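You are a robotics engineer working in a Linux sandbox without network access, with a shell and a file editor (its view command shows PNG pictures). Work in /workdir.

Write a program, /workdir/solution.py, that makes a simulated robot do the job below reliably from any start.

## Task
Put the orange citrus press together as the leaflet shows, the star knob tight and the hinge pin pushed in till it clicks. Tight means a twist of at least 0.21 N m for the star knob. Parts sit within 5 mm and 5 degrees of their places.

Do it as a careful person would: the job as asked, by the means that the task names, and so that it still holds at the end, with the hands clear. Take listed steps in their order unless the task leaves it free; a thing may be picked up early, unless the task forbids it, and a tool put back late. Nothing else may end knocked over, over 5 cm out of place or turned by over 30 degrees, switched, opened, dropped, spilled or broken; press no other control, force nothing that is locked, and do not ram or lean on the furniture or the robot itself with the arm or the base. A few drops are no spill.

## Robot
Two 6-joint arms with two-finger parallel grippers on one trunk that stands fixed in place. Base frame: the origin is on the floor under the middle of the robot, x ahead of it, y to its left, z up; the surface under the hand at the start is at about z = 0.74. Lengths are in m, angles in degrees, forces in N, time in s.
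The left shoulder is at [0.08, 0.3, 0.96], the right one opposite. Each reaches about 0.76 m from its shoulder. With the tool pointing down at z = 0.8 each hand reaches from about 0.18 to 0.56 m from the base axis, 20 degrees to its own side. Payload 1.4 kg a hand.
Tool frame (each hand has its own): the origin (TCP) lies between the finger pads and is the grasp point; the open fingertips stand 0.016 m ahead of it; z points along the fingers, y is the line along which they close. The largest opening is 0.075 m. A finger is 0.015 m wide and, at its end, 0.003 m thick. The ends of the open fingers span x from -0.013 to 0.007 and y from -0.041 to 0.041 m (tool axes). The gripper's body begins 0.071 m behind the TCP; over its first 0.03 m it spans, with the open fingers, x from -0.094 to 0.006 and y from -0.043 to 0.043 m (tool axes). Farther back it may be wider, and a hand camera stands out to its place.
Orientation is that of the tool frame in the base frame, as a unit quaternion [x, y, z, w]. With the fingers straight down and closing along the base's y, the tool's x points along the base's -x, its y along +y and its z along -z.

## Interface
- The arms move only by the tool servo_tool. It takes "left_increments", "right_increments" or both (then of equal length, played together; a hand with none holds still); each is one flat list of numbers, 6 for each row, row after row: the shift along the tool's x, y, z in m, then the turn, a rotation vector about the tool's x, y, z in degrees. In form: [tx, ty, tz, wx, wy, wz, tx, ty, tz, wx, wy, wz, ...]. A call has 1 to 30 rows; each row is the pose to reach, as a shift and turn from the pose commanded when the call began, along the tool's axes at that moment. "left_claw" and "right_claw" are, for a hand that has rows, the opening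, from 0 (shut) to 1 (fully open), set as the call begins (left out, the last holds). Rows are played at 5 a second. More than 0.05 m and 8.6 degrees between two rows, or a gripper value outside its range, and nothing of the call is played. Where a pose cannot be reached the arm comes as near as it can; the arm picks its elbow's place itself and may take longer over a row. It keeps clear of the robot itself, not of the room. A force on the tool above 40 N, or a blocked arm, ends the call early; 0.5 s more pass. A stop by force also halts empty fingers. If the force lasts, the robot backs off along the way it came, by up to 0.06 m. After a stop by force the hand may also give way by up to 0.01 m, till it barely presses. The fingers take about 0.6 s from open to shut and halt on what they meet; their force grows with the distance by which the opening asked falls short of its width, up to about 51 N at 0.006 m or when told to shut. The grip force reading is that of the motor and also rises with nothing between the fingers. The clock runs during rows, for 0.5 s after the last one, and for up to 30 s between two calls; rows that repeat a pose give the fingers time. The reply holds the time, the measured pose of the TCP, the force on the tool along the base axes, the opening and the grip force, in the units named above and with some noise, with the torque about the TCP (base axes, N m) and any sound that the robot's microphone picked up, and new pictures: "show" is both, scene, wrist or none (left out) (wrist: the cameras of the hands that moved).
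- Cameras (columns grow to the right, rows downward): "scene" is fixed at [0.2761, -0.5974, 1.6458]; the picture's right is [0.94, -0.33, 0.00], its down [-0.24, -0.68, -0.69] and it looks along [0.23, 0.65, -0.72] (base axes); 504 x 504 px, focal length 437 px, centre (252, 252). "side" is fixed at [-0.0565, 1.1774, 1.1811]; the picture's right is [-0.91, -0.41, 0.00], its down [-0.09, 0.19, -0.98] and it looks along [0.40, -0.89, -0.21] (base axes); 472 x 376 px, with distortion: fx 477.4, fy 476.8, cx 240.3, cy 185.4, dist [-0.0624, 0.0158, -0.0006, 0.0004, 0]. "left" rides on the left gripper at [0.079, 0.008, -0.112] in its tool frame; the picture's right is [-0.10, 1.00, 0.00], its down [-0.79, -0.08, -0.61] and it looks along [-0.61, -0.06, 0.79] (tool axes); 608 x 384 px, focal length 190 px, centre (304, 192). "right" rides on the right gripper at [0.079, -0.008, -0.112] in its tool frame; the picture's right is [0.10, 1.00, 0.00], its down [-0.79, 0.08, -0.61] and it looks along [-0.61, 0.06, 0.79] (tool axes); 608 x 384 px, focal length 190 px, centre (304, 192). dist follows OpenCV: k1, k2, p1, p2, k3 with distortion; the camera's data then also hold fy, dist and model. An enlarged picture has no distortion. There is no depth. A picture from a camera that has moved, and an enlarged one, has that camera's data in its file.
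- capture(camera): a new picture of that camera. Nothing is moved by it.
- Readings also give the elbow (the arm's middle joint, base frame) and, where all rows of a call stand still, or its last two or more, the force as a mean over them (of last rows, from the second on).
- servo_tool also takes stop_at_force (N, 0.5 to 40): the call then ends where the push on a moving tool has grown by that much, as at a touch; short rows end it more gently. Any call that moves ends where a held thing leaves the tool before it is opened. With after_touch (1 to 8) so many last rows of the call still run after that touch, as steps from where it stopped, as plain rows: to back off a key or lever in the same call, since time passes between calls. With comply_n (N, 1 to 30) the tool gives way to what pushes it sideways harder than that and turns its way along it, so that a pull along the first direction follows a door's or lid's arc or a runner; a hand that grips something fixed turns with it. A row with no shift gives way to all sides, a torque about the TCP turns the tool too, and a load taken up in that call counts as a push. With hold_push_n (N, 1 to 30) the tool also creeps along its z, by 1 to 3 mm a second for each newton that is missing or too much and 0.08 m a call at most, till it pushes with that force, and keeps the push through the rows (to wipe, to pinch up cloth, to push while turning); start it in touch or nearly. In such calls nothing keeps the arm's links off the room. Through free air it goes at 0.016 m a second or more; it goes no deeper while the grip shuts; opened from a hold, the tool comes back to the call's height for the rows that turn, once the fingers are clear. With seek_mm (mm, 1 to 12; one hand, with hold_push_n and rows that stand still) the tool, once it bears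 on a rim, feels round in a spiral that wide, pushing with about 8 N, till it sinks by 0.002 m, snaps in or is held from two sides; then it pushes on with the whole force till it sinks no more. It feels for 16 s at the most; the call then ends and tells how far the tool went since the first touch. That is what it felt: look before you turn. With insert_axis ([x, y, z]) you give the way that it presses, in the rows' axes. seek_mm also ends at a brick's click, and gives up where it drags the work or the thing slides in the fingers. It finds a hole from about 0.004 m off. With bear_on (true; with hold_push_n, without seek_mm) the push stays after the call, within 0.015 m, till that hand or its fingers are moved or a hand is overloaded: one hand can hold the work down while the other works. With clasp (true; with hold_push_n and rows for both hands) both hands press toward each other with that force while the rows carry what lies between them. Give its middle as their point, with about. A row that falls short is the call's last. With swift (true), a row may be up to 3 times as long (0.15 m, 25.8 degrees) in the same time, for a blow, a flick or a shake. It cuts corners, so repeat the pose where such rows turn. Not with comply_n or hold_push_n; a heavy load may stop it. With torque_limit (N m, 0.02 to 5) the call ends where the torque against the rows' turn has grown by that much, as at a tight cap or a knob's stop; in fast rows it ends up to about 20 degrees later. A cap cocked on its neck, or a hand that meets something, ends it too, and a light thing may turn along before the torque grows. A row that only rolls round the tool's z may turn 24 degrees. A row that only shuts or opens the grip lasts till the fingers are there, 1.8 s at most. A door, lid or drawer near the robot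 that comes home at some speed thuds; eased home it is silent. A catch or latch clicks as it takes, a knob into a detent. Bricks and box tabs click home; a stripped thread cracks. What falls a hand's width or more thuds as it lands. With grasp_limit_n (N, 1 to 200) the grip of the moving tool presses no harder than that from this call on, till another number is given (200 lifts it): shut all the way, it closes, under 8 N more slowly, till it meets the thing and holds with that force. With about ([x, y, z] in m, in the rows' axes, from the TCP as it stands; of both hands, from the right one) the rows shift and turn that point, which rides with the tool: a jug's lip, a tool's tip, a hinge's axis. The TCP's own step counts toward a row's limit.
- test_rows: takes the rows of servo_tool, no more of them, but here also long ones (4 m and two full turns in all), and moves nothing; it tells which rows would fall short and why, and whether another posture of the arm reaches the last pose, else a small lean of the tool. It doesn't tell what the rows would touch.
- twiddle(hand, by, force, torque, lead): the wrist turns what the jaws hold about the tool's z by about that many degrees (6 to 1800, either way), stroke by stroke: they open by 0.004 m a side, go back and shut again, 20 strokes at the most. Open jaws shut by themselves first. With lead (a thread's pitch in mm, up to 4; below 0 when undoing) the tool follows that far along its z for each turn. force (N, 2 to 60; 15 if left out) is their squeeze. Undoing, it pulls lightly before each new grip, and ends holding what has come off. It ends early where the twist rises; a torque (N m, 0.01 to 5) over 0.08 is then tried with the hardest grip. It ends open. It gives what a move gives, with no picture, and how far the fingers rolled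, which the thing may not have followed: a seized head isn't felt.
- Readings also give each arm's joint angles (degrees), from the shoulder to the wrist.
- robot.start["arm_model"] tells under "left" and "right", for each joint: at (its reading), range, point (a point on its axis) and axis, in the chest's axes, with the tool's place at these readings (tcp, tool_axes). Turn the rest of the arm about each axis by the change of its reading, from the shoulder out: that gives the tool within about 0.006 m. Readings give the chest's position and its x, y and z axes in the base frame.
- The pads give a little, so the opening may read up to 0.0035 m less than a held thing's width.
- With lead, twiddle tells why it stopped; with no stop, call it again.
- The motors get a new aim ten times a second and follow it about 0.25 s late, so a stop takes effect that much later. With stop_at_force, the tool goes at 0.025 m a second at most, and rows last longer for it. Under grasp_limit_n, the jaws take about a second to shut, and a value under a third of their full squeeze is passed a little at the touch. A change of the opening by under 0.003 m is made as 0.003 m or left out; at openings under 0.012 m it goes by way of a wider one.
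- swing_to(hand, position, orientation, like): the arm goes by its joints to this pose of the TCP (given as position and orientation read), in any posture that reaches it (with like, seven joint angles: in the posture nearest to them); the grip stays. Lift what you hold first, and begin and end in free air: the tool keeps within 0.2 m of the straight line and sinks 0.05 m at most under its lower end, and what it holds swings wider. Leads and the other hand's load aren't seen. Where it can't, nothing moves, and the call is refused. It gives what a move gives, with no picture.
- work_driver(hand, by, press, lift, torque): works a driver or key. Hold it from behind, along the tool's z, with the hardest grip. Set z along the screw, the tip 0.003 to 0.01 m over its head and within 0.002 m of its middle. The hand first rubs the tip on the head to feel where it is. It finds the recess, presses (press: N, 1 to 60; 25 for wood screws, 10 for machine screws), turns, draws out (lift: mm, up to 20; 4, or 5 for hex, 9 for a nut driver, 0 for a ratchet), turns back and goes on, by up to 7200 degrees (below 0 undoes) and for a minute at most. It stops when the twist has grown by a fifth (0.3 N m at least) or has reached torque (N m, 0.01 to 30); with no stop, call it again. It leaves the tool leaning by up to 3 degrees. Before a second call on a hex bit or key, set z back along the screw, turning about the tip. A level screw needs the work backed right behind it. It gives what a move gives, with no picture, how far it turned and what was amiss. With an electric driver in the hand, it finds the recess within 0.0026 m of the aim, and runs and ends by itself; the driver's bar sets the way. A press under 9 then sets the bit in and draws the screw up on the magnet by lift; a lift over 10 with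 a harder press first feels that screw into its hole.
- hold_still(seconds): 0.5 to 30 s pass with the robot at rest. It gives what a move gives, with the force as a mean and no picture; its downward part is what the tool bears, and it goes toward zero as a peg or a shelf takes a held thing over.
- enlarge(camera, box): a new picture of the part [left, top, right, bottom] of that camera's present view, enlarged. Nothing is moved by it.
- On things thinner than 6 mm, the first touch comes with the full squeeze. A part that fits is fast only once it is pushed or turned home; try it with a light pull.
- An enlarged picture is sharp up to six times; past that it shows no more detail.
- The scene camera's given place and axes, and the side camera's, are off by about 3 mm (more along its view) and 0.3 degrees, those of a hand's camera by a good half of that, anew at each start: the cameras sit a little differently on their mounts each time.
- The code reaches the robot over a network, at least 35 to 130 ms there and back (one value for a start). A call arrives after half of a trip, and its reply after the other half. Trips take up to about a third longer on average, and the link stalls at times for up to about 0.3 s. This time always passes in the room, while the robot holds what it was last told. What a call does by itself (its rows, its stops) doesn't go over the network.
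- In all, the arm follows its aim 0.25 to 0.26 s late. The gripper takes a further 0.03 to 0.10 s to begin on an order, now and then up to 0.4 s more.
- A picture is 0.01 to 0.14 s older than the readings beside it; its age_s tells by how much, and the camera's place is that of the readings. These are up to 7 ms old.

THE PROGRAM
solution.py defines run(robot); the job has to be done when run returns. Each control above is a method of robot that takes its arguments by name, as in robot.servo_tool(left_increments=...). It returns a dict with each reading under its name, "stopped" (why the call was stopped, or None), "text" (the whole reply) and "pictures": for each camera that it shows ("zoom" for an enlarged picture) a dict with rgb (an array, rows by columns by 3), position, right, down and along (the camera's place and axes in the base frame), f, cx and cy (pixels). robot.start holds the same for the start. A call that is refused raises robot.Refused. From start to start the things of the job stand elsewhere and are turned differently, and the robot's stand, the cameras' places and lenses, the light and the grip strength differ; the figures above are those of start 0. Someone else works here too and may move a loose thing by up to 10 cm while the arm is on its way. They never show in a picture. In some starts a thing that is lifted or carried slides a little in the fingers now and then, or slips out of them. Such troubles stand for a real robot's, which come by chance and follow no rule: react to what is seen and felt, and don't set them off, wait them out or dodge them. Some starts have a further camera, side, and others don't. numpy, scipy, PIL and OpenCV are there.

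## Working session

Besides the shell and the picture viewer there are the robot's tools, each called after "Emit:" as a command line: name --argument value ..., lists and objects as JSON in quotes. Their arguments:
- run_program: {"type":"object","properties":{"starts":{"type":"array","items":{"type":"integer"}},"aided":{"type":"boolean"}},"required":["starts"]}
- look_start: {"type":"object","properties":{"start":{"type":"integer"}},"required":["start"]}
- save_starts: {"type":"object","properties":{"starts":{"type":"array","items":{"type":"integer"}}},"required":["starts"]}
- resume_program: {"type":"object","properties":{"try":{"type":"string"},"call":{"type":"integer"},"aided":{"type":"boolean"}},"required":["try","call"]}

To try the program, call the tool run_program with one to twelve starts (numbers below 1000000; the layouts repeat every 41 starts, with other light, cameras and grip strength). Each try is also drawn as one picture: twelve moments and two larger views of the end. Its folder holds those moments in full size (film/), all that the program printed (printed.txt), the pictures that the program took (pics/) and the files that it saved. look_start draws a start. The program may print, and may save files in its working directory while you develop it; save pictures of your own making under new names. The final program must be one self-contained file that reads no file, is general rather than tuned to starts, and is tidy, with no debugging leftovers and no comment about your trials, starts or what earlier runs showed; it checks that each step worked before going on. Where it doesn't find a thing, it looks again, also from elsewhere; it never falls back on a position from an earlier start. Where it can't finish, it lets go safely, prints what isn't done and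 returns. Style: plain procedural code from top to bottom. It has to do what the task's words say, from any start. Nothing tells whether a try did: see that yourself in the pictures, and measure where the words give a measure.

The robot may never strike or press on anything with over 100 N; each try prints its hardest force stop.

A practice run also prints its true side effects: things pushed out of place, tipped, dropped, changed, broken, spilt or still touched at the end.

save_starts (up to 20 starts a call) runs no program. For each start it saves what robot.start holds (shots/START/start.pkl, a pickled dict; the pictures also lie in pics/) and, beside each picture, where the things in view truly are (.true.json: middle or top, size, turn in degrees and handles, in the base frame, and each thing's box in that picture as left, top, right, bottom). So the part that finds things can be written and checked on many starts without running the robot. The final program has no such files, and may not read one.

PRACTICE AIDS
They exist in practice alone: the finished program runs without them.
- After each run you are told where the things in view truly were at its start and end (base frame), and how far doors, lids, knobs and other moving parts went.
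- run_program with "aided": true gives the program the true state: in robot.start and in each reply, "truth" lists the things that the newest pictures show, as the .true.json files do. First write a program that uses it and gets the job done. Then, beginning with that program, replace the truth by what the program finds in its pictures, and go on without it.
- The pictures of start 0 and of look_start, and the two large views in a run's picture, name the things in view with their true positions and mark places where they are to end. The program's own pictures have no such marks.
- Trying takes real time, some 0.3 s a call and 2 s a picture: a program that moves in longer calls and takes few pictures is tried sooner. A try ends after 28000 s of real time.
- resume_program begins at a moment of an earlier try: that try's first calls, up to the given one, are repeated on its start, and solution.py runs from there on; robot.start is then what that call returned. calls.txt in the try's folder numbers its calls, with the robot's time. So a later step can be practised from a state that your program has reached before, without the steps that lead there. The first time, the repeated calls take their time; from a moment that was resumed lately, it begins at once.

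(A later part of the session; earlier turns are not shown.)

```bash
cd /workdir && cat src/h_plan.py
```

```text
# ---------------------------------------------------------------- room to move

TRUNK_FRONT, TRUNK_TOP = 0.162, 0.867


def obstacles(*without):
    """The surfaces of all parts that are neither held nor named."""
    points = [apply(where(name), SURFACE[name]) for name in PARTS
              if known(name) and name not in without and world['on'][name] not in HANDS]
    return cKDTree(np.vstack(points + [[0, 0, 0]]))


def over_board(points, margin=0.0):
    if not known('board'):
        return np.ones(np.shape(points)[:-1], bool)
    local = apply(inv(where('board')), points)
    return (np.abs(local[..., :2]) < MESH['board']['V'].max(0)[:2] + margin).all(-1)


def floor_at(points):
    return np.where(over_board(points), BOARD_TOP, TABLE)


def fixed_gaps(P):
    """How far points are from the table, the board and the robot's trunk."""
    trunk = np.hypot(np.maximum(P[..., 0] - TRUNK_FRONT, 0), np.maximum(P[..., 2] - TRUNK_TOP, 0))
    posts = np.hypot(np.hypot(P[..., 0] - 0.06, np.abs(P[..., 1]) - 0.3), np.maximum(P[..., 2] - 1.0, 0)) - 0.065
    return np.minimum(P[..., 2] - np.where(over_board(P, 0.004), BOARD_TOP, TABLE), np.minimum(trunk, posts))


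def clutter_height(P):
    """How high things that are not looked at may stand around the board and the stand's strip of table."""
    if not known('board') or not known('stand'):
        return np.where(P[..., 0] > 0.2, 0.97, TABLE)
    x, y = P[..., 0], P[..., 1] - where('board')[1, 3]
    height = np.where((y < -0.21) | (y > 0.39), 0.78, TABLE)
    height = np.where((y > 0.48) & (x > 0.2), 0.95, height)
    return np.maximum(height, TABLE + np.minimum(2 * (x - world['far']), 0.3))


def gripper_at(tools, width):
    points, side, margin = GRIPPER
    across = np.reshape(width, (-1, 1, 1)) / 2 * side[:, None] * tools[:, None, :3, 1]
    return carried(tools, points) + across, margin


def gaps(hand, tools, width, tree, load=None, far=0.02, passing=False):
    """For each tool pose, the least gap (up to far) between the arm, with its load, and anything else.

    The fingers keep off unseen clutter only in passing."""
    def least(P, margin, wary):
        near = np.minimum(tree.query(P, distance_upper_bound=far + np.max(margin))[0], fixed_gaps(P))
        return (np.minimum(near, np.where(wary, P[..., 2] - clutter_height(P), far + 1)) - margin).min(1)

    motor = carried(tools, np.array([(-0.044, 0, -0.1), (-0.044, 0, -0.14)]))
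    links = np.concatenate([arm_links(hand, arm_joints(hand, tools)[0])[:, 4:], motor], 1)
    found = np.minimum(least(*gripper_at(tools, width), passing | (GRIPPER[1] == 0)), least(links, 0.048, True))
    if load is not None:
        found = np.minimum(found, least(carried(tools, load), 0.001, passing))
    return np.minimum(found, far)


def room(hand, tools):
    """Degrees left to the nearest joint limit, allowing for the joints' errors."""
    q = arm_joints(hand, tools)[0]
    return np.minimum(arm_joints(hand, tools)[1], joint_room(q - np.degrees(world['value'][hand + ' joints'])))


# ---------------------------------------------------------------- grasps

def pinch(point, width, leans, depths=(2, 5, 8), about=('z', 0), fitting=(), middle=-3.0, cost=0.0):
    """Grasps across a point of a part (mm), closing along its y turned by about, leaning by each of leans.

    A positive lean lowers the hand's camera. The leans in fitting are those at which the part may be fitted."""
    grasps = []
    for lean in leans:
        for depth in depths:
            x = middle + 5 * np.sin(np.radians(lean))
            T = shift(*np.array(point) / 1000) @ turn(*about) @ turn('y', 180 - lean) @ shift(-x / 1000, 0, -depth / 1000)
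            grasps.append(dict(T=T, width=width / 1000, fits=lean in fitting,
                               cost=cost + 0.06 * depth + 0.5 * (wrap(lean, 180) / 60) ** 2))
    return grasps


def straddle(frame, width, leans, low, top, fitting=(), cost=0.0):
    """Grasps of a wall that runs along a frame's x: the fingers reach down to low (mm), centred below its top."""
    grasps = []
    for lean in leans:
        P = GRIPPER[0][GRIPPER[1] == 1] @ rot('y', 180 - lean).T
        rise = low / 1000 - P[:, 2].min()
        x = P[P[:, 2] + rise < top / 1000, 0]
        grasps.append(dict(T=frame @ shift(-(x.min() + x.max()) / 2, 0, rise) @ turn('y', 180 - lean),
                           width=width / 1000, fits=lean in fitting, cost=cost + 0.4 + 0.5 * (lean / 60) ** 2))
    return grasps


def grasps_of(name):
    """The grasps of a part in which the open fingers are clear of it."""
    every, some, flipped = range(-180, 180, 15), range(-60, 61, 10), ('z', 180)
    if name == 'stand':
        grasps = [g for k in range(4)
                  for g in pinch((0, 0, 180), 19.6, range(-30, 51, 10), (2,), ('z', 90 * k), cost=3.0 * (k % 2))]
    elif name == 'ring':
        grasps = (pinch((29, 0, 21.5), 13.6, (0,), (8,), fitting=(0,)) + pinch((30, 0, 21.5), 13.6, (4,), (8,), fitting=(4,))
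                  + pinch((-2, 0, 20), 33, every, (2, 8)) + pinch((-2, 0, 20), 33, every, (2, 8), flipped))
        for a in range(-135, 136, 45):
            for side in (90, -90):
                wall = shift(0.085) @ turn('z', a) @ shift(0.044) @ turn('z', side)
                grasps += straddle(wall, 11, some, 2.5, 11.6, cost=0.3)
    elif name == 'funnel':
        leans = range(-40, 71, 5)
        grasps = [g for side in (0.0445, -0.0445) for g in straddle(shift(0, side), 5, leans, 38, 50, leans)]
        grasps += pinch((0, 0, 4.5), 31.2, range(90, 271, 15), (6, 10), cost=0.3)
    elif name == 'cone':
        grasps = straddle(np.eye(4), 49, range(-45, 61, 5), 4.8, 14, range(-30, 51))
        for about in (('z', 0), flipped):
            grasps += [dict(g, T=turn('x', 90) @ g['T']) for g in pinch((0, 1.5, 37), 1.5, some, (11,), about, cost=0.5)]
    elif name == 'head':
        grasps = (pinch((-1, 0, 21), 33, range(-180, 180, 10), (2, 6), fitting=(0, 10, 20, 30))
                  + pinch((-1, 0, 21), 33, every, (2, 6), flipped))
        for side in (90, -90):
            grasps += pinch((-1, 0, 18), 36, every, (2, 6), ('x', side), cost=0.2)
    elif name == 'knob':
        grasps = (pinch((0, 0, 15), 29, (0,), (4,), fitting=(0,), middle=0.0, cost=-0.2) + pinch((0, 0, 15), 29, every, (4, 8))
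                  + pinch((0, 0, 15), 31.8, every, (4, 8), ('z', 30), cost=0.3))
    elif name == 'lever':
        grasps = pinch((75, 0, 0), 11.2, range(-90, 91, 10), (4,), fitting=(0, 10, 20))
        for about in (('z', 0), flipped):
            grasps += pinch((108, 0, 0), 11.2, every, (4,), about, cost=0.2)
        for a in range(0, 360, 15):
            grasps += pinch((144, 0, 0), 21, range(-45, 46, 15), (4, 8), ('x', a), cost=0.6)
        grasps += [dict(g, T=shift(0.144) @ turn('z', 180) @ shift(-0.144) @ g['T']) for g in grasps[-336:]]
    else:
        grasps = (pinch((-14, 0, 0), 22, some, (8.5, 10.5), flipped, (-10, 0))
                  + pinch((-11, 0, 0), 22, range(-90, 91, 10), (8.5, 10.5)))
    tools, widths = np.array([g['T'] for g in grasps]), np.array([open_for(g) for g in grasps])
    tree, clear = cKDTree(SURFACE[name]), np.ones(len(grasps), bool)
    for width in (widths, widths - 0.008):
        P, margin = gripper_at(tools, width)
        clear &= (tree.query(P, distance_upper_bound=0.02)[0] - margin).min(1) > 0.0017
    return [g for g, ok in zip(grasps, clear) if ok]


def open_for(grasp):
    return min(grasp['width'] + 0.02, 0.075)


def stand_off(name):
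    """From a grasp to where the hand waits before it and goes after it."""
    return shift(-0.04, 0, -0.005) if name == 'stand' else shift(0, 0, -0.03 if name == 'knob' else -0.045)


# ---------------------------------------------------------------- which hand takes a part, how, and where to

LIFT = 0.03


def hold_costs(hand, name, poses, grasps, tree, entry=None, least_gap=0.0009, least_room=1.5):
    """For each pose of a part and each grasp: its cost (inf if it can't be done) and the best symmetric turn."""
    G, width = np.array([g['T'] for g in grasps]), np.array([open_for(g) for g in grasps])
    tools = poses[:, None, None] @ SYMMETRY[name][None, None] @ G[None, :, None]
    along = LIFT * UP if entry is None else entry
    stages = np.stack([tools, tools @ stand_off(name), moved(tools, along / 2), moved(tools, along)])
    spare = room(hand, stages).min(0)
    tips = stages[0] @ np.array([[0.007, -0.013], [0, 0], [0.016, 0.016], [1, 1]])
    ok = (spare > least_room) & (tips[..., 2, :].min(-1) > TABLE)
    if entry is not None:
        ok &= np.array([g['fits'] for g in grasps])[:, None]
        width = width - 0.008
    cost = np.where(ok, 2 * np.exp(-spare / 5) + np.exp(-spare / 30), np.inf)
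    # Of a round part's many turns, only the handiest few are checked for collisions.
    cost[cost > np.sort(cost, -1)[..., min(5, cost.shape[-1] - 1), None]] = np.inf
    k = np.nonzero(np.isfinite(cost))
    for stage in stages[:2] if entry is None else stages:
        gap_left = gaps(hand, stage[k], width[k[1]], tree, far=0.008) if len(k[0]) else np.zeros(0)
        cost[k] += np.where(gap_left > least_gap, 0.5 * (1 - gap_left / 0.008) ** 2, np.inf)
        k = np.nonzero(np.isfinite(cost))
    return cost.min(-1) + [g['cost'] for g in grasps], cost.argmin(-1)


def free_spots(name, rests, count):
    """Poses on the board where a part could be put down, clear of the others and of the stand's way."""
    dice, tree = np.random.default_rng(len(world['tried'])), obstacles(name)
    spots = []
    for _ in range(40 * count):
        at = apply(where('board'), [*dice.uniform(-1, 1, 2) * (0.125, 0.155), 0])
        T = shift(*at[:2], BOARD_TOP) @ turn('z', dice.uniform(0, 360)) @ rest_pose(name, rests[len(spots) % len(rests)])
        P = apply(T, MESH[name]['shell'])
        feet = P[P[:, 2] < BOARD_TOP + 0.008]
        if over_board(feet, -0.004).all() and tree.query(P, distance_upper_bound=0.02)[0].min() > 0.012:
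            spots.append(T)
            if len(spots) == count:
                break
    return np.array(spots).reshape(-1, 4, 4)


def choose_carry(name, aside=False):
    """The first carry of the cheapest way to a part's place, or only aside onto the board.

    Gives the hand, the grasp and the spot to put it down, which is None if it goes straight to its place."""
    grasps, tree = grasps_of(name), obstacles(name)

    def costs(poses, entry=None):
        found = [hold_costs(hand, name, poses, grasps, tree, entry) for hand in HANDS]
        return np.hstack([f[0] for f in found]), np.hstack([f[1] for f in found])

    first, turns = costs(where(name)[None])
    last = np.zeros_like(first) if aside else costs(place_of(name)[None], ENTRY[name] * way_out(name))[0]
    for tried_name, tried_hand, T in world['tried']:
        if tried_name == name:
            like = [np.exp(-gap(T, g['T'])[1] / 20 - gap(T, g['T'])[0] / 0.03) for g in grasps]
            first[0].reshape(2, -1)[HANDS.index(tried_hand)] += 0.7 * np.array(like)
    total, spots = (first + last)[0] + (np.inf if aside else 0), [None] * first.shape[1]
    for rests, count in (([(0, 0)], 50), (STEADY[name], 90)):
        if total.min() < 5 or (count > 50 and np.isfinite(total.min())):
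            break
        between = free_spots(name, rests, count)
        if not len(between):
            continue
        there = costs(between)[0]
        onward = (there + last).min(1)
        onward = np.minimum(onward, np.array([((there + row).min(1) + onward).min() for row in there]) + 2.5)
        ways = first + there + onward[:, None] + 2
        better = ways.min(0) < total
        spots = [between[ways[:, k].argmin()] if better[k] else spots[k] for k in range(len(total))]
        total = np.minimum(total, ways.min(0))
    k = total.argmin()
    if not np.isfinite(total[k]):
        raise Trouble('no hand can take the ' + TITLE[name] + ' and bring it on')
    relabel(name, SYMMETRY[name][turns[0, k]])
    return HANDS[k // len(grasps)], grasps[k % len(grasps)], spots[k]


def holding_costs(hand, name, poses, entry=None):
    """What it costs the hand to bring the part that it holds to each of these poses."""
    grasp = dict(T=inv(world['value'][name]), width=opening(hand), fits=True, cost=0.0)
    return hold_costs(hand, name, poses, [grasp], obstacles(), entry, least_gap=-0.001, least_room=0)[0][:, 0]


def handiest(hand, name, T, entry):
    """Of the poses that look like T, the one to which the hand best brings the part that it holds."""
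    poses = T @ SYMMETRY[name]
    tools = poses @ inv(world['value'][name])
    tree, worth = obstacles(), np.inf
    for stage in (tools, moved(tools, entry), tools @ stand_off(name)):
        clear = gaps(hand, stage, opening(hand) + 0.01, tree, far=0.012)
        worth = np.minimum(worth, np.minimum(room(hand, stage), 30) - 3000 * (0.012 - clear))
    return poses[worth.argmax()]


# ---------------------------------------------------------------- the stand's own place

STAND_MIDDLE = shift(0.058)
STRIP = (0.2, 0.392)  # The free strip of table, along the board's y.


def upright(T):
    """The stand set squarely on the table where the middle of its foot is."""
    return shift(*(T @ STAND_MIDDLE)[:2, 3], TABLE) @ turn('z', yaw_of(T)) @ inv(STAND_MIDDLE)


def stand_path(start, by):
    """Upright poses in which the stand turns by that angle and comes near the robot, keeping to its strip."""
    board, middle = where('board'), (start @ STAND_MIDDLE)[:3, 3]
    front = apply(board, [-0.15, 0.1, 0])[0]
    goal = np.clip(middle[0], *(np.clip(front, (0.25, 0.29), 0.345) + STAND_MIDDLE[0, 3]))
    beside, path = apply(inv(board), middle)[1], [upright(start)]
    for s in np.linspace(0, 1, int(max(abs(goal - middle[0]) / 0.02, abs(by) / 12)) + 3)[1:]:
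        turned = turn('z', yaw_of(start) + s * by) @ inv(STAND_MIDDLE)
        half = (apply(turned, MESH['stand base']['V']) @ board[:3, 1]).max()
        beside += np.clip(max(min(beside, STRIP[1] - half), STRIP[0] + half) - beside, -0.008, 0.008)
        x = middle[0] + s * (goal - middle[0])
        path.append(shift(x, (beside - apply(inv(board), [x, 0, TABLE])[1]) / board[1, 1], TABLE) @ turned)


def stand_carry(start, yaw, grasps):
    """The cheapest way for the left hand to slide the stand to that yaw: its cost, the grasp and the path."""
    best = (np.inf, None, None)
    short = wrap(yaw - yaw_of(start))
    for by in (short, short - np.copysign(360, short)):
        path = stand_path(start, by)
        tools = path[:, None] @ np.array([g['T'] for g in grasps])
        roll = arm_joints('left', tools)[0][..., 5]
        spare = np.minimum(room('left', tools).min(0), room('left', tools[[0, -1]] @ stand_off('stand')).min(0))
        spare -= 1000 * (np.abs(np.diff(roll, axis=0)).max(0) > 90)
        cost = np.where(spare > 2.5, 2 * np.exp(-np.maximum(spare, 0) / 5) + [g['cost'] for g in grasps], np.inf)
        if cost.min() + abs(by) / 200 < best[0]:
            best = (cost.min() + abs(by) / 200, grasps[cost.argmin()], path)
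    return best


def choose_stand_carry():
    """The first carry of the cheapest way to turn the stand's pad away from the robot: its grasp and its path."""
    grasps = grasps_of('stand')
    best = stand_carry(where('stand'), 0, grasps)
    for yaw in range(-165, 181, 15):
        cost, grasp, path = stand_carry(where('stand'), yaw, grasps)
        if grasp:
            cost += 1.5 + min(stand_carry(path[-1], 0, grasps)[0], 10 + abs(yaw) / 10)
        if cost < best[0]:
            best = (cost, grasp, path)
    if not best[1]:
        raise Trouble('the stand is out of reach')
    return best[1:]


def stand_is_handy():
    distance, angle = gap(where('stand') @ STAND_MIDDLE, stand_path(where('stand'), 0)[-1] @ STAND_MIDDLE)
    return distance < 0.014 and abs(yaw_of(where('stand'))) < 20
```

```bash
cd /workdir && cat src/j_steps.py | head -330
```

```text
# ---------------------------------------------------------------- finding everything

SEARCH_ORDER = ('board', 'stand', 'ring', 'lever', 'head', 'funnel', 'cone', 'pin', 'knob')


def missing():
    return [name for name in SEARCH_ORDER if name not in world['value']]


def look_for_missing(camera, views, fallen=False):
    plan = plan_view(views, AREA)
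    for name in missing():
        if not find(camera, plan, name, RESTS[name], 0.3) and fallen and name in FALLEN:
            find(camera, plan, name, FALLEN[name], 0.45)


def survey(wanted):
    """Finds what is not known: from the scene camera with the arms out of the way, then from the hands' cameras."""
    for hand in HANDS:
        park(hand)
    wide = photograph('scene', [(x, y, z) for x in AREA[:, 0] for y in AREA[:, 1] for z in (TABLE, 0.8)], 0)
    if not known('board'):
        find('scene', plan_view([wide], AREA), 'board', RESTS['board'], 0.3)
    near = photograph('scene', corners('board'), 0.07) if known('board') else None
    look_for_missing('scene', [view for view in (wide, near) if view], fallen=True)
    for hand, azimuth in (('left', -35), ('right', 35), ('left', 0), ('right', 0)):
        if set(missing()) & {'board', 'stand', wanted} and not held_by(hand):
            travel(hand, arm_pose(hand, np.array([azimuth, 5, 75, 75, 0, 0])))
            look_for_missing(hand, [enlarged(hand, [0, 0, *map(int, world['lens'][hand]['size'])])], fallen=True)
            park(hand)
    for name in ('board', 'stand', wanted):
        if not known(name):
            raise Trouble('the ' + TITLE[name] + ' is nowhere to be seen')
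    reach = max(corners(name)[:, 0].max() for name in ['board', 'stand'] + loose_parts()) + 0.03
    world['far'] = max(reach, world['far'] if world['tried'] else 0)


# ---------------------------------------------------------------- taking and putting down

SLIDE = spread((0.003, 0.001, 0.003), (2, 7, 2))


def lying(name, T):
    """How surely a part that was put down at T lies there."""
    if name == 'stand':
        return in_axes_of(T, spread((0.005, 0.005, 0.0004), (0.12, 0.12, 3)))
    return in_axes_of(T, spread((0.004, 0.004, 0.002), (3, 3, 6)))


def lose(name):
    forget(name)
    raise Trouble('the ' + TITLE[name] + ' is not where it was')


def look_at(hand, name, unless=None):
    return measure(photograph(hand, corners(name), 0.015), name, unless)


def measure_held(view, name):
    """Measures how a part sits in the fingers."""
    slide = in_axes_of(world['value'][name], SLIDE)
    doubt(name, slide / 50)
    return measure(view, name, slide) or measure(view, name, 6 * slide)


def check_held(hand, name):
    if not measure_held(photograph(hand, corners(name), 0.02), name):
        raise Trouble('the ' + TITLE[name] + ' is not in the fingers as it was')


def find_in_hand(hand, name):
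    """Measures a held part that may have swung round between the fingers."""
    seat, best = world['value'][name], None
    view = enlarged(hand, [0, 0, *map(int, world['lens'][hand]['size'])])
    for angle in (0, -20, 20, -40, 40, -60, 60, -80, 80):
        guess = turn('y', angle) @ seat
        believe(name, guess, 2 * in_axes_of(guess, SLIDE), hand)
        found = dict(best_fit(view, name), guess=guess)
        if convincing(found) and (best is None or found['evidence'] > best['evidence'] + 2):
            best = found
    guess = best['guess'] if best else seat
    believe(name, guess, 2 * in_axes_of(guess, SLIDE), hand)
    if best:
        learn(name, best)
    return bool(best)


def take(hand, name, grasp):
    """Looks at a part from close by and shuts the fingers on it."""
    park(other(hand))
    travel(hand, where(name) @ grasp['T'] @ stand_off(name), open_for(grasp))
    for _ in range(3):
        if not look_at(hand, name, lying(name, where(name))):
            lose(name)
        waiting = where(name) @ grasp['T'] @ stand_off(name)
        if gap(where(hand), waiting)[0] < 0.004 and gap(where(hand), waiting)[1] < 3:
            break
        glide(hand, waiting)
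    world['tried'].append((name, hand, grasp['T']))
    tool = where(name) @ grasp['T']
    if not glide(hand, tool @ blend(np.eye(4), stand_off(name), 0.1), 0.35, stop_at_force=20):
        glide(hand, tool @ stand_off(name))
        lose(name)
    settle(hand, tool, 0.001, 3)
    # The jaws centre the part and square it up; along the fingers it stays as it was met.
    off = offset_of(grasp['T'], inv(where(name)) @ where(hand)) * (1, 0, 1, 0, 1, 0)
    if abs(grip(hand, 0) - grasp['width'] + 0.001) > 0.006:
        grip(hand, open_for(grasp))
        glide(hand, tool @ stand_off(name))
        lose(name)
    seat = inv(nudge(grasp['T'], off))
    believe(name, seat, in_axes_of(seat, spread((0.0012, 0.0008, 0.0012), (1, 2, 1.5))), hand)


def let_go(hand):
    relax(hand)
    grip(hand, min(opening(hand) + 0.012, 0.075))


def put_down(hand, name, spot):
    """Puts a part on the board."""
    spot = handiest(hand, name, spot, LIFT * UP)
    travel(hand, moved(spot, LIFT * UP) @ inv(world['value'][name]))
    measure_held(photograph(hand, corners(name), 0.02), name)
    settle(hand, moved(spot, 0.012 * UP) @ inv(world['value'][name]), 0.002, 2)
    glide(hand, spot @ inv(world['value'][name]), 0.15, stop_at_force=12)
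    let_go(hand)
    believe(name, spot, lying(name, spot))
    glide(hand, where(hand) @ stand_off(name))
    if not look_at(hand, name, lying(name, spot)):
        lose(name)


def put_aside(hand, name):
    """Puts a part down wherever the hand can, as it holds it."""
    spots = free_spots(name, STEADY[name], 120)
    costs = holding_costs(hand, name, spots) + [tilt_of(T) / 30 for T in spots]
    if not np.isfinite(costs).any():
        raise Trouble('there is no room to put the ' + TITLE[name] + ' down')
    put_down(hand, name, spots[costs.argmin()])


def give_up_holding(hand):
    """Lowers a part that sits in the fingers in an unknown way onto the board, and lets it go."""
    name = held_by(hand)
    spots = free_spots(name, [(0, 0)], 30)
    tools = np.array([pose(where(hand)[:3, :3], moved(spot, 0.1 * UP)[:3, 3]) for spot in spots]).reshape(-1, 4, 4)
    if len(tools):
        travel(hand, tools[room(hand, tools).argmax()])
    glide(hand, moved(where(hand), (BOARD_TOP + 0.02 - where(hand)[2, 3]) * UP), 0.2, stop_at_force=8)
    let_go(hand)
    forget(name)
    rise(hand, 0.1)


def drag_to(spot, keenness=0.8):
    """Sends the hand that holds the stand to this spot, and beyond it by a share of what the arm gives way.

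    The stand is heavier than the arm may carry, so the table goes on bearing a part of it. Gives how far off it is."""
    aim, reading = world['aim']['left'], world['reading']['left']
    goal = reading_for('left', spot @ inv(world['value']['stand']))
    goal[:3, :3] = from_rotvec(keenness * rotvec(aim[:3, :3] @ reading[:3, :3].T)) @ goal[:3, :3]
    goal[:2, 3] += keenness * (aim - reading)[:2, 3]
    if keenness:
        borne = -world['reply']['left_wrist_force'][2]
        goal[2, 3] = aim[2, 3] + np.clip((12 - borne) / 3500, -0.004, 0.004)
    rows = int(max(np.array(gap(aim, goal)) / (0.01, 5))) + 1
    servo('left', [blend(aim, goal, (k + 1) / rows) for k in range(rows)], onward=True)
    measure_held(photograph('left', corners('stand')), 'stand')
    log('     drag', 1000 * (inv(spot @ STAND_MIDDLE) @ where('stand') @ STAND_MIDDLE)[:3, 3], rotvec(inv(spot) @ where('stand')), 'grip', rotvec(inv(world['tried'][-1][2]) @ inv(world['value']['stand'])))
    return gap(upright(where('stand')) @ STAND_MIDDLE, spot @ STAND_MIDDLE)


def move_stand():
    """Slides the stand to where the left arm can work straight above it."""
    grasp, path = choose_stand_carry()
    swept = cKDTree(carried(path, MESH['stand base']['shell']).reshape(-1, 3))
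    for name in loose_parts():
        if swept.query(corners(name))[0].min() < 0.012 and not over_board(corners(name), 0.01).all():
            return carry(name, aside=True)
    take('left', 'stand', grasp)
    world['drags'] += 1
    by = np.unwrap([yaw_of(where('stand'))] + [yaw_of(T) for T in path], period=360)
    path = stand_path(where('stand'), by[-1] - by[0])
    for k, spot in enumerate(path):
        within = (0.016, 9) if k + 1 < len(path) else (0.008, 5)
        if opening('left') < 0.012 or not any(np.less(drag_to(spot), within).all() for _ in range(4)):
            break
    for _ in range(2):
        drag_to(upright(where('stand')), 0)
    spot = upright(where('stand'))
    grip('left', open_for(grasp))
    believe('stand', spot, lying('stand', spot))
    glide('left', spot @ grasp['T'] @ stand_off('stand'))
    if not look_at('left', 'stand', 2 * lying('stand', spot)):
        lose('stand')


# ---------------------------------------------------------------- fitting

NEARBY = dict(ring=['stand'], funnel=['ring', 'stand'], cone=['ring', 'funnel'], head=['ring', 'stand'],
              knob=['head'], lever=['head'], pin=['head'])


def off_place(name):
    """How far a part is from its place: out along its way in, to the side, and the angle."""
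    T = place_of(name)
    out = (where(name) - T)[:3, 3] @ way_out(name)
    angle = min(gap(where(name), T @ turned)[1] for turned in SYMMETRY[name])
    if name in ('funnel', 'cone', 'knob', 'pin'):
        axis = 0 if name == 'pin' else 2
        angle = np.degrees(np.arccos(min(where(name)[:3, axis] @ T[:3, axis], 1)))
    return out, np.linalg.norm((where(name) - T)[:3, 3] - out * way_out(name)), angle


def is_seated(name):
    """Whether a part sits in its place, or, if it is still to be fastened, on its way there."""
    if world['on'].get(name) != 'stand' or not known('stand'):
        return not known('stand') and world['on'].get(name) == 'stand'
    out, aside, angle = off_place(name)
    if name in LOOSE:
        return out < LOOSE[name] + 0.007 and aside < 0.004 and angle < 8
    return np.hypot(out, aside) < 0.0042 and angle < 4.5


def look_in_press(hand, name, slack):
    """Measures a part of the press together with its neighbours."""
    view = photograph(hand, corners(name), 0.025)
    for part in NEARBY[name]:
        measure(view, part)
    return measure(view, name, slack)


def look_at_fit(hand, name):
    """Measures a held part and the parts of the press that it is to meet, in one picture."""
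    near = apply(place_of(name), MESH[name]['shell'])
    near = near[np.linalg.norm(near - place_of(name)[:3, 3], axis=1) < 0.1]
    view = photograph(hand, np.vstack([near, moved(place_of(name), 0)[None, :3, 3], corners(name)]), 0.025)
    if not measure_held(view, name):
        raise Trouble('the ' + TITLE[name] + ' is not in the fingers as it was')
    if not any([measure(view, part) for part in NEARBY[name]]):
        doubt('stand', lying('stand', where('stand')))
        if not any([measure(view, part) for part in NEARBY[name]]):
            lose('stand')


def tool_for(name, turned, out):
    """The tool pose at which the held part is so far out from its place."""
    return moved(place_of(name) @ turned, out * way_out(name)) @ inv(world['value'][name])


def line_up(hand, name, turned, out):
    for _ in range(4):
        look_at_fit(hand, name)
        distance, angle = gap(where(hand), tool_for(name, turned, out))
        settle(hand, tool_for(name, turned, out))
        if distance < 0.002 and angle < 1:
            break


def wiggle_in(hand, name, turned, start, end, radius):
    """Goes in along a helix, so that a part that lands on an edge finds its way."""
    across = np.cross(way_out(name), where('stand')[:3, 0]), where('stand')[:3, 0]
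    rows = []
    for s in np.linspace(0, 1, 31)[1:]:
        sway = radius * min(1, 4 * s, 6 * (1 - s)) * (np.sin(8 * np.pi * s) * across[0] + 0.6 * np.cos(6 * np.pi * s) * across[1])
        rows.append(reading_for(hand, moved(tool_for(name, turned, start + s * (end - start)), sway)))
    servo(hand, rows, stop_at_force=16)


def bring(hand, name, turned):
    """Brings a held part, turned in that way, to the mouth of its fit."""
    travel(hand, tool_for(name, turned, ENTRY[name] + 0.006))
    if ENTRY[name] - MOUTH[name] > 0.01:
        line_up(hand, name, turned, ENTRY[name])
    glide(hand, tool_for(name, turned, MOUTH[name] + 0.004), 0.2, stop_at_force=12)
    line_up(hand, name, turned, MOUTH[name] + 0.003)


def through_mouth(hand, name, turned, radius):
    """Puts a held part a little way into its fit, straight or swaying by that radius. Tells whether it went in."""
    if radius:
        wiggle_in(hand, name, turned, MOUTH[name] + 0.002, MOUTH[name] - 0.009, radius)
    else:
        glide(hand, tool_for(name, turned, MOUTH[name] - 0.009), 0.08, stop_at_force=14)
    look_at_fit(hand, name)
    return off_place(name)[0] < MOUTH[name] - 0.005


def back_to_mouth(hand, name, turned):
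    relax(hand)
    glide(hand, moved(where(hand), (MOUTH[name] + 0.004 - off_place(name)[0]) * way_out(name)), 0.2)
    line_up(hand, name, turned, MOUTH[name] + 0.003)


def slide_in(hand, name, turned):
    """Lowers a held part through the mouth of its fit into its place."""
    for radius in (0.0015 * (name == 'lever'), 0.002, 0.003, 0.002):
        if through_mouth(hand, name, turned, radius):
            glide(hand, tool_for(name, turned, -0.001), 0.12, stop_at_force=14)
            look_at_fit(hand, name)
            if off_place(name)[0] < 0.004:
                return
        back_to_mouth(hand, name, turned)
    raise Trouble('the ' + TITLE[name] + ' does not go in')


def leave(hand, name, turned, out=0.0):
    """Lets go of a part in the press and looks at how it sits."""
    let_go(hand)
    believe(name, inv(where('stand')) @ moved(place_of(name) @ turned, out * way_out(name)), spread(0.001, 1.5), 'stand')
    glide(hand, where(hand) @ stand_off(name))
    for slack in (spread(0.004, 6), spread(0.01, 20)):
        if look_in_press(hand, name, slack) and is_seated(name):
            return
    if not look_in_press(hand, name, spread(0.004, 6)):
        lose(name)


def put_in(hand, name):
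    """Puts a held part into the press: the pin as far as the stand bears the push, the knob till it is tight."""
    if name == 'knob':
        start_thread(hand)
        return screw_down(hand)
    turned = inv(place_of(name)) @ handiest(hand, name, place_of(name), ENTRY[name] * way_out(name))
    bring(hand, name, turned)
    if name == 'pin':
        push_pin(hand, turned)
```

```bash
cd /workdir && cat src/j_steps.py | tail -n +331; cat src/y_debug.py
```

```text
        return leave(hand, name, turned, max(off_place(name)[0], 0))
    slide_in(hand, name, turned)
    leave(hand, name, turned)


# ---------------------------------------------------------------- the star knob

KNOB_GRASP = shift(0, 0, 0.027) @ turn('y', 180) @ shift(0.003)


def round_stud(grasp, first, last, out=0.0, lead=0.0):
    """Tool poses that turn clockwise about the stud from one angle to another, sinking by lead a turn."""
    angles = np.linspace(first, last, int(abs(last - first) / 5) + 2)
    return np.array([place_of('knob') @ shift(0, 0, out - lead * (a - first) / 360) @ turn('z', -a) @ grasp for a in angles])


def longest_stroke(hand, grasp, out):
    """The angles between which the wrist can turn about the stud."""
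    angles, tools = np.linspace(0, 360, 74), round_stud(grasp, 0, 360, out)
    order = np.argsort(arm_joints(hand, tools)[0][:, 5])
    runs = np.split(order, np.flatnonzero(room(hand, tools)[order] < 5))
    run = max(runs, key=len)[1:]
    if len(run) < 15:
        raise Trouble('the wrist has no room to turn the star knob')
    return angles[run[0]], angles[run[0]] + (angles[run[-1]] - angles[run[0]]) % 360


def holds_fast(hand):
    """Tries with a light pull whether the thread has caught what the hand holds."""
    relax(hand)
    before = where(hand)
    glide(hand, moved(before, 0.009 * UP), 0.06, stop_at_force=9)
    rose = (where(hand) - before)[2, 3]
    log('   rose %.1f' % (1000 * rose))
    return rose < 0.004


def start_thread(hand):
    """Sets the held knob on its stud and turns it on with a light push."""
    first, last = longest_stroke(hand, inv(world['value']['knob']), LOOSE['knob'])
    turned, pressed = turn('z', -first), LOOSE['knob'] - 0.003
    bring(hand, 'knob', turned)
    for radius in (0.0015, 0.0025, 0.003, 0.002):
        wiggle_in(hand, 'knob', turned, MOUTH['knob'] + 0.002, pressed, radius)
        look_at_fit(hand, 'knob')
        follow(hand, round_stud(inv(world['value']['knob']), first, last, pressed), onward=True, stop_at_force=20)
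        look_at_fit(hand, 'knob')
        if holds_fast(hand):
            return
        follow(hand, round_stud(inv(world['value']['knob']), last, first, ENTRY['knob']), 2, swift=True)
        line_up(hand, 'knob', turned, MOUTH['knob'] + 0.003)
    raise Trouble('the star knob does not catch on its thread')


def stud_angle(hand, first):
    """How far the hand is turned about the stud, counted like the angles of a stroke that begins at first."""
    return first + wrap(-yaw_of(inv(place_of('knob')) @ where(hand) @ inv(KNOB_GRASP)) - first - 120) + 120


def tighten(hand, first, last):
    """Turns on in small steps with the hardest grip while the twist rises. Tells whether the knob is tight."""
    grip(hand, 0)
    twists = []
    for angle in np.arange(stud_angle(hand, first) + 3, last, 3)[:20]:
        reply = servo(hand, [reading_for(hand, round_stud(KNOB_GRASP, angle, angle)[0])] * 2, onward=True)
        twists.append(reply[hand + '_ft_torque'][2])
        log('    tq %.2f' % twists[-1])
        if len(twists) > 1 and min(twists[-2:]) > TIGHT:
            return opening(hand) > 0.025
        if len(twists) > 3 and max(twists[-3:]) < 0.13:
            break
    return False


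def look_at_knob(hand):
    """Measures the knob, which has been turned on its stud. Gives how far up it is."""
    guess = PLACE['knob'] @ shift(0, 0, np.clip(off_place('knob')[0] - 0.0006, 0, LOOSE['knob']))
    believe('knob', guess, spread((0.0003, 0.0003, 0.002), (0.5, 0.5, 20)), 'stand')
    if not look_in_press(hand, 'knob', spread(0.003, (10, 10, 0))) or off_place('knob')[2] > 8:
        lose('knob')
    return off_place('knob')[0]


def screw_down(hand):
    """Turns the knob, which has caught on its thread, stroke by stroke until it is tight.

    Far from its seat the strokes are quick, and the grip is so light that it would slip before it did harm."""
    first, last = longest_stroke(hand, KNOB_GRASP, 0)
    believe('knob', inv(where('stand')) @ where('knob'), spread(0.001, 1), 'stand')
    for _ in range(int(3600 / (last - first))):
        relax(hand)
        grip(hand, 0.06)
        follow(hand, round_stud(KNOB_GRASP, stud_angle(hand, first), first), 3, swift=True)
        far = look_at_knob(hand) > 0.0015
        settle(hand, round_stud(KNOB_GRASP, first, first)[0], 0.0012, 2)
        if grip(hand, 0, 12 if far else 200) < 0.025:
            continue
        stroke = round_stud(KNOB_GRASP, first, last, lead=0.00125)
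        if not follow(hand, stroke, 2 if far else 1, onward=True, swift=far, torque_limit=0.2):
            if tighten(hand, first, last):
                relax(hand)
                grip(hand, 0.06)
                if look_at_knob(hand) < 0.002:
                    world['fast'].add('knob')
                    return glide(hand, where(hand) @ stand_off('knob'))
    raise Trouble('the star knob does not screw down')


def return_to_knob():
    """Brings the open hand back round a knob that is on its stud."""
    first, _ = longest_stroke('left', KNOB_GRASP, 0)
    park('right')
    tool = round_stud(KNOB_GRASP, first, first)[0]
    travel('left', tool @ stand_off('knob'), 0.06)
    look_at_knob('left')
    glide('left', round_stud(KNOB_GRASP, first, first)[0], stop_at_force=12)


# ---------------------------------------------------------------- the hinge pin

def push_pin(hand, turned):
    """Pushes the held pin on through the lever's eye, until its tip is at the far ear.

    The arm gives way by a finger's width under this push, and the wrist is sent round by as much as it will bend."""
    world['heard'] = 0
    for radius, pace, beyond in ((0, 0.12, 0.018), (0.002, 0.4, 0.02), (0.003, 0.12, 0.028), (0.002, 0.7, 0.024)):
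        if through_mouth(hand, 'pin', turned, radius):
            eye = place_of('lever')
            follow(hand, [eye @ turn('x', 200 * max(0.021 - out, 0)) @ inv(eye) @ tool_for('pin', turned, out)
                          for out in np.linspace(0.027, 0.021 - beyond, 12)], pace, stop_at_force=25)
            follow(hand, [where(hand)], 0.1, onward=True)
            doubt(hand, FLEX)
            look_at_fit(hand, 'pin')
            if off_place('pin')[0] < LOOSE['pin'] + 0.003:
                return
        back_to_mouth(hand, 'pin', turned)
    raise Trouble('the hinge pin does not go in')


def squeeze_pose(grasp, span, above):
    """Where the fingers, so far apart, meet the pin's head and the fork, with their ends so far above the pin's axis."""
    return where('head') @ shift(0, 0.0146 - span / 2) @ grasp['T'] @ shift(0, 0, -above)


def pin_span():
    """From the end of the pin's head to the far side of the fork."""
    return min(HOME_SPAN + off_place('pin')[0], 0.074)


def squeeze(hand, grasp, above):
    """Shuts the fingers in steps, keeping the far one where it is. Gives how far apart they stay."""
    for width in (0.064, 0.055, 0):
        span = max(min(width, pin_span()), HOME_SPAN, opening(hand) - 0.01)
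        servo(hand, [reading_for(hand, squeeze_pose(grasp, span, above))] * 3, width, onward=True)
        if width and opening(hand) > width + 0.004:
            grip(hand, 0)
            break
    return opening(hand)


def click_pin():
    """Squeezes the pin home between the fingers, so that the push does not tip the stand.

    The far finger has to stay just clear of the hole, where the pin's tip comes out."""
    above, tree = 0.0055, obstacles()
    ways = []
    for hand in HANDS:
        for grasp in [g for turned in (0, 180) for g in pinch((30, 0, 21.3), 55, (0, 10, 20, 30), (16,), ('z', turned))]:
            tools = squeeze_pose(grasp, pin_span(), above) @ np.array([np.eye(4), stand_off('pin')])
            if gaps(hand, tools, 0.075, tree).min() > 0:
                ways.append((min(room(hand, tools).min(), 8) - 4 * grasp['cost'], hand, grasp))
    if not ways or max(way[0] for way in ways) < -3:
        raise Trouble('no hand can reach the hinge pin')
    _, hand, grasp = max(ways, key=lambda way: way[0])
    park(other(hand))
    travel(hand, squeeze_pose(grasp, pin_span(), 0.03), 0.075)
    for _ in range(3):
        for height in (above + 0.012, above + 0.009, above):
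            if not look_in_press(hand, 'pin', spread((0.005, 0.001, 0.001), 2)):
                lose('pin')
            settle(hand, squeeze_pose(grasp, pin_span(), height), 0.0006, 3)
        width = squeeze(hand, grasp, above)
        log('   squeeze', above, width, world['heard'])
        grip(hand, 0.075)
        if world['heard']:
            world['fast'].add('pin')
            believe('pin', inv(where('stand')) @ moved(where('pin'), -off_place('pin')[0] * way_out('pin')), spread(0.001, 1.5), 'stand')
            break
        above += 0.0015 * (0.054 < width < 0.06) - 0.0015 * (width < 0.045)
    glide(hand, squeeze_pose(grasp, pin_span(), 0.05))
    look_in_press(hand, 'pin', spread((0.005, 0.001, 0.001), 2))
    if 'pin' not in world['fast']:
        raise Trouble('the hinge pin does not click')


def withdraw(hand):
    """Lifts what the hand holds clear: out of its fit if it is in it, else a little way up."""
    name = held_by(hand)
    relax(hand)
    if known(MATE[name]) and known('stand'):
        out, aside, _ = off_place(name)
        if aside < 0.015 and -0.01 < out < ENTRY[name]:
            return glide(hand, moved(where(hand), (ENTRY[name] + 0.006 - out) * way_out(name)), 0.2)
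    rise(hand, LIFT)


def carry(name, aside=False):
    """Takes a part and fits it, or brings it to a spot from which it can be fitted."""
    hand, grasp, spot = choose_carry(name, aside)
    take(hand, name, grasp)
    withdraw(hand)
    check_held(hand, name)
    if spot is not None:
        put_down(hand, name, spot)
    elif can_fit(hand, name):
        put_in(hand, name)
    else:
        put_aside(hand, name)


def can_fit(hand, name):
    return np.isfinite(holding_costs(hand, name, place_of(name)[None], ENTRY[name] * way_out(name))[0])


# ---------------------------------------------------------------- the job

def is_done(name):
    return name in world['fast'] or (name not in LOOSE and is_seated(name))


def recover():
    """After trouble: gets the hands clear and finds out what they still hold."""
    for hand in HANDS:
        name = held_by(hand)
        if name and opening(hand) < 0.0008:
            forget(name)
        if held_by(hand):
            withdraw(hand)
            if not find_in_hand(hand, name):
                give_up_holding(hand)
        elif not is_parked(hand):
            grip(hand, max(opening(hand), 0.02))
            rise(hand, 0.05)


def next_step():
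    """Does the next thing that is to be done. Tells whether there was one."""
    name = next((name for name in PARTS[1:] if not is_done(name)), None)
    holder = next((hand for hand in HANDS if held_by(hand)), None)
    if name is None:
        return False
    if set(missing()) & {'board', 'stand', name}:
        survey(name)
    elif holder and held_by(holder) == name and world['troubles'] % 2 and can_fit(holder, name):
        put_in(holder, name)
    elif holder:
        put_aside(holder, held_by(holder))
    elif name == 'ring' and not stand_is_handy() and world['drags'] < 5:
        move_stand()
    elif name == 'pin' and is_seated(name):
        click_pin()
    elif name == 'knob' and is_seated(name):
        return_to_knob()
        screw_down('left')
    else:
        carry(name)
    return True


def run(robot):
    begin(robot)
    for hand in HANDS:
        rise(hand, 1.01 - where(hand)[2, 3])
    for _ in range(45):
        try:
            if world['troubled']:
                world['troubled'] = False
                recover()
            if world['troubles'] > 5 or not next_step():
                break
        except (Trouble, robot.Refused) as trouble:
            log('TROUBLE', trouble)
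            world['troubled'] = True
            world['troubles'] += 1
    for hand in HANDS:
        park(hand)


# ================================================================ debug only
import time, pickle, traceback, copy, os
np.set_printoptions(precision=1, suppress=True, linewidth=220)
LOGF = open('log.txt', 'w', buffering=1)
DBG = dict(n=0, calls=0, truth={}, last=None)
TN = dict(ring='ring arm', head='fork head', lever='press lever', pin='hinge pin', knob='star knob', cone='reamer cone', funnel='juice funnel', stand='citrus press stand', board='parts board')
def log(*a): print(*a, file=LOGF)
def _centre(n):
    V = MESH[n]['V']; lo = V.min(0)
    if n in ('stand', 'cone'): lo[2] = 0
    return (V.max(0) + lo) / 2
def _err(n):
    t = DBG['truth'].get(TN.get(n))
    if t is None or not known(n): return ''
    return 'err %s' % (1000 * (apply(where(n), _centre(n)) - t['centre']))
def _state(): return copy.deepcopy({k: v for k, v in world.items() if k not in ('robot', 'reply')} | dict(reply={k: v for k, v in world['reply'].items() if k not in ('pictures', 'truth')}))
class _Spy:
    def __init__(s, robot):
        s.robot, s.start, s.Refused = robot, robot.start, robot.Refused
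        s.got(robot.start)
    def got(s, reply):
        tr = reply.get('truth')
        if tr: DBG['truth'].update({t['name']: t for t in tr})
        for k in reply:
            if k not in DBG.setdefault('keys', set(reply)) and k not in ('pictures', 'truth') and not any(w in k for w in ('joints allow', 'mean force', 'times; it has', 'enlarged', 'fingers rolled', 'strokes', 'stops so far', 'stopped in row')): log('   EXTRA', k, reply[k])
        return reply
    def __getattr__(s, name):
        def call(**k):
            DBG['calls'] += 1
            return s.got(getattr(s.robot, name)(**k))
        return call
_begin = begin
def begin(robot): _begin(_Spy(robot))
_servo = servo
def servo(hand, readings, width=None, onward=False, **options):
    r = _servo(hand, readings, width, onward, **options)
    D = world['reading'][hand]; B = readings[-1]
    log('  #%d s %s n%d %s%s%s off %s %.1f F%s w%.1f %s' % (DBG['calls'], hand[0], len(readings), 'on ' * onward, '' if width is None else 'w=%.0f ' % (1000 * width), ' '.join(map(str, options.values())),
        1000 * (D - B)[:3, 3], gap(D, B)[1], np.round(r[hand + '_wrist_force']).astype(int), 1000 * opening(hand), r['stopped'] or ''))
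    return r
_enlarged = enlarged
def enlarged(camera, box):
    v = _enlarged(camera, box); v['id'] = DBG['calls']
    cv2.imwrite('v%03d.jpg' % v['id'], v['rgb'][..., ::-1], [1, 97])
    return v
_best_fit = best_fit
def best_fit(view, name, slack=0.0):
    t = time.process_time(); DBG['n'] += 1
    with open('fits.pkl', 'ab') as f: pickle.dump((DBG['n'], {k: view[k] for k in ('f', 'centre', 'size', 'camera', 'frame', 'id')}, name, slack, _state()), f)
    fit = _best_fit(view, name, slack); fit['n'] = DBG['n']; fit['T_'] = fit['T']
    log('  m%d #%d %s %s%s %s sc%.2f ev%.0f su%.0f co%.2f len%.0f d%s%s %.1fs' % (DBG['n'], view['id'], view['frame'][0], name, '~' * int(np.ndim(slack) > 0), 'ok' if convincing(fit) else 'NO', fit['score'], fit['evidence'], fit['surprise'], fit['colour'], 1000 * fit['length'], 1000 * fit['offset'][:3], np.degrees(fit['offset'][3:]), time.process_time() - t))
    return fit
_learn = learn
def learn(name, fit):
    _learn(name, fit)
    log('    learn m%d %s %s' % (fit['n'], _err(name), 'off %.1f %.1f %.1f' % tuple(np.array(off_place(name)) * (1000, 1000, 1)) if name in MATE and known(MATE[name]) and known('stand') and np.linalg.norm((where(name) - place_of(name))[:3, 3]) < 0.13 else ''))
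def _traced(name):
    f = globals()[name]
    def g(*a, **k):
        short = [x if isinstance(x, str) else ('lean%.0f w%.0f' % (np.degrees(np.arccos(-x['T'][2, 2])), 1000 * x['width']) if isinstance(x, dict) and 'T' in x else '%.4g' % x if isinstance(x, float) else '.') for x in a]
        log('%s(%s) #%d' % (name, ' '.join(short), DBG['calls'])); t = time.process_time()
        if name == 'next_step':
            with open('steps.pkl', 'ab') as h: pickle.dump((DBG['calls'], _state()), h)
        r = f(*a, **k)
        if name.startswith(('choose', 'find')) and time.process_time() - t > 3: log('   cpu %.1fs' % (time.process_time() - t))
        return r
    globals()[name] = g
for _n in 'push_pin tighten start_thread next_step take put_down put_aside move_stand line_up bring slide_in wiggle_in leave find survey screw_down click_pin recover find_in_hand give_up_holding'.split():
    if _n in globals(): _traced(_n)
_run = run
def run(robot):
    t = time.time()
    try: _run(robot)
    except SystemError as e: log('STOP', e)
    except Exception:
        log(traceback.format_exc()); print(traceback.format_exc()[-200:])
    log('END calls', DBG['calls'], 'real %.0fs cpu %.0fs' % (time.time() - t, time.process_time()), 'fitted', [n for n in PARTS if world['on'].get(n) == 'stand'])
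```

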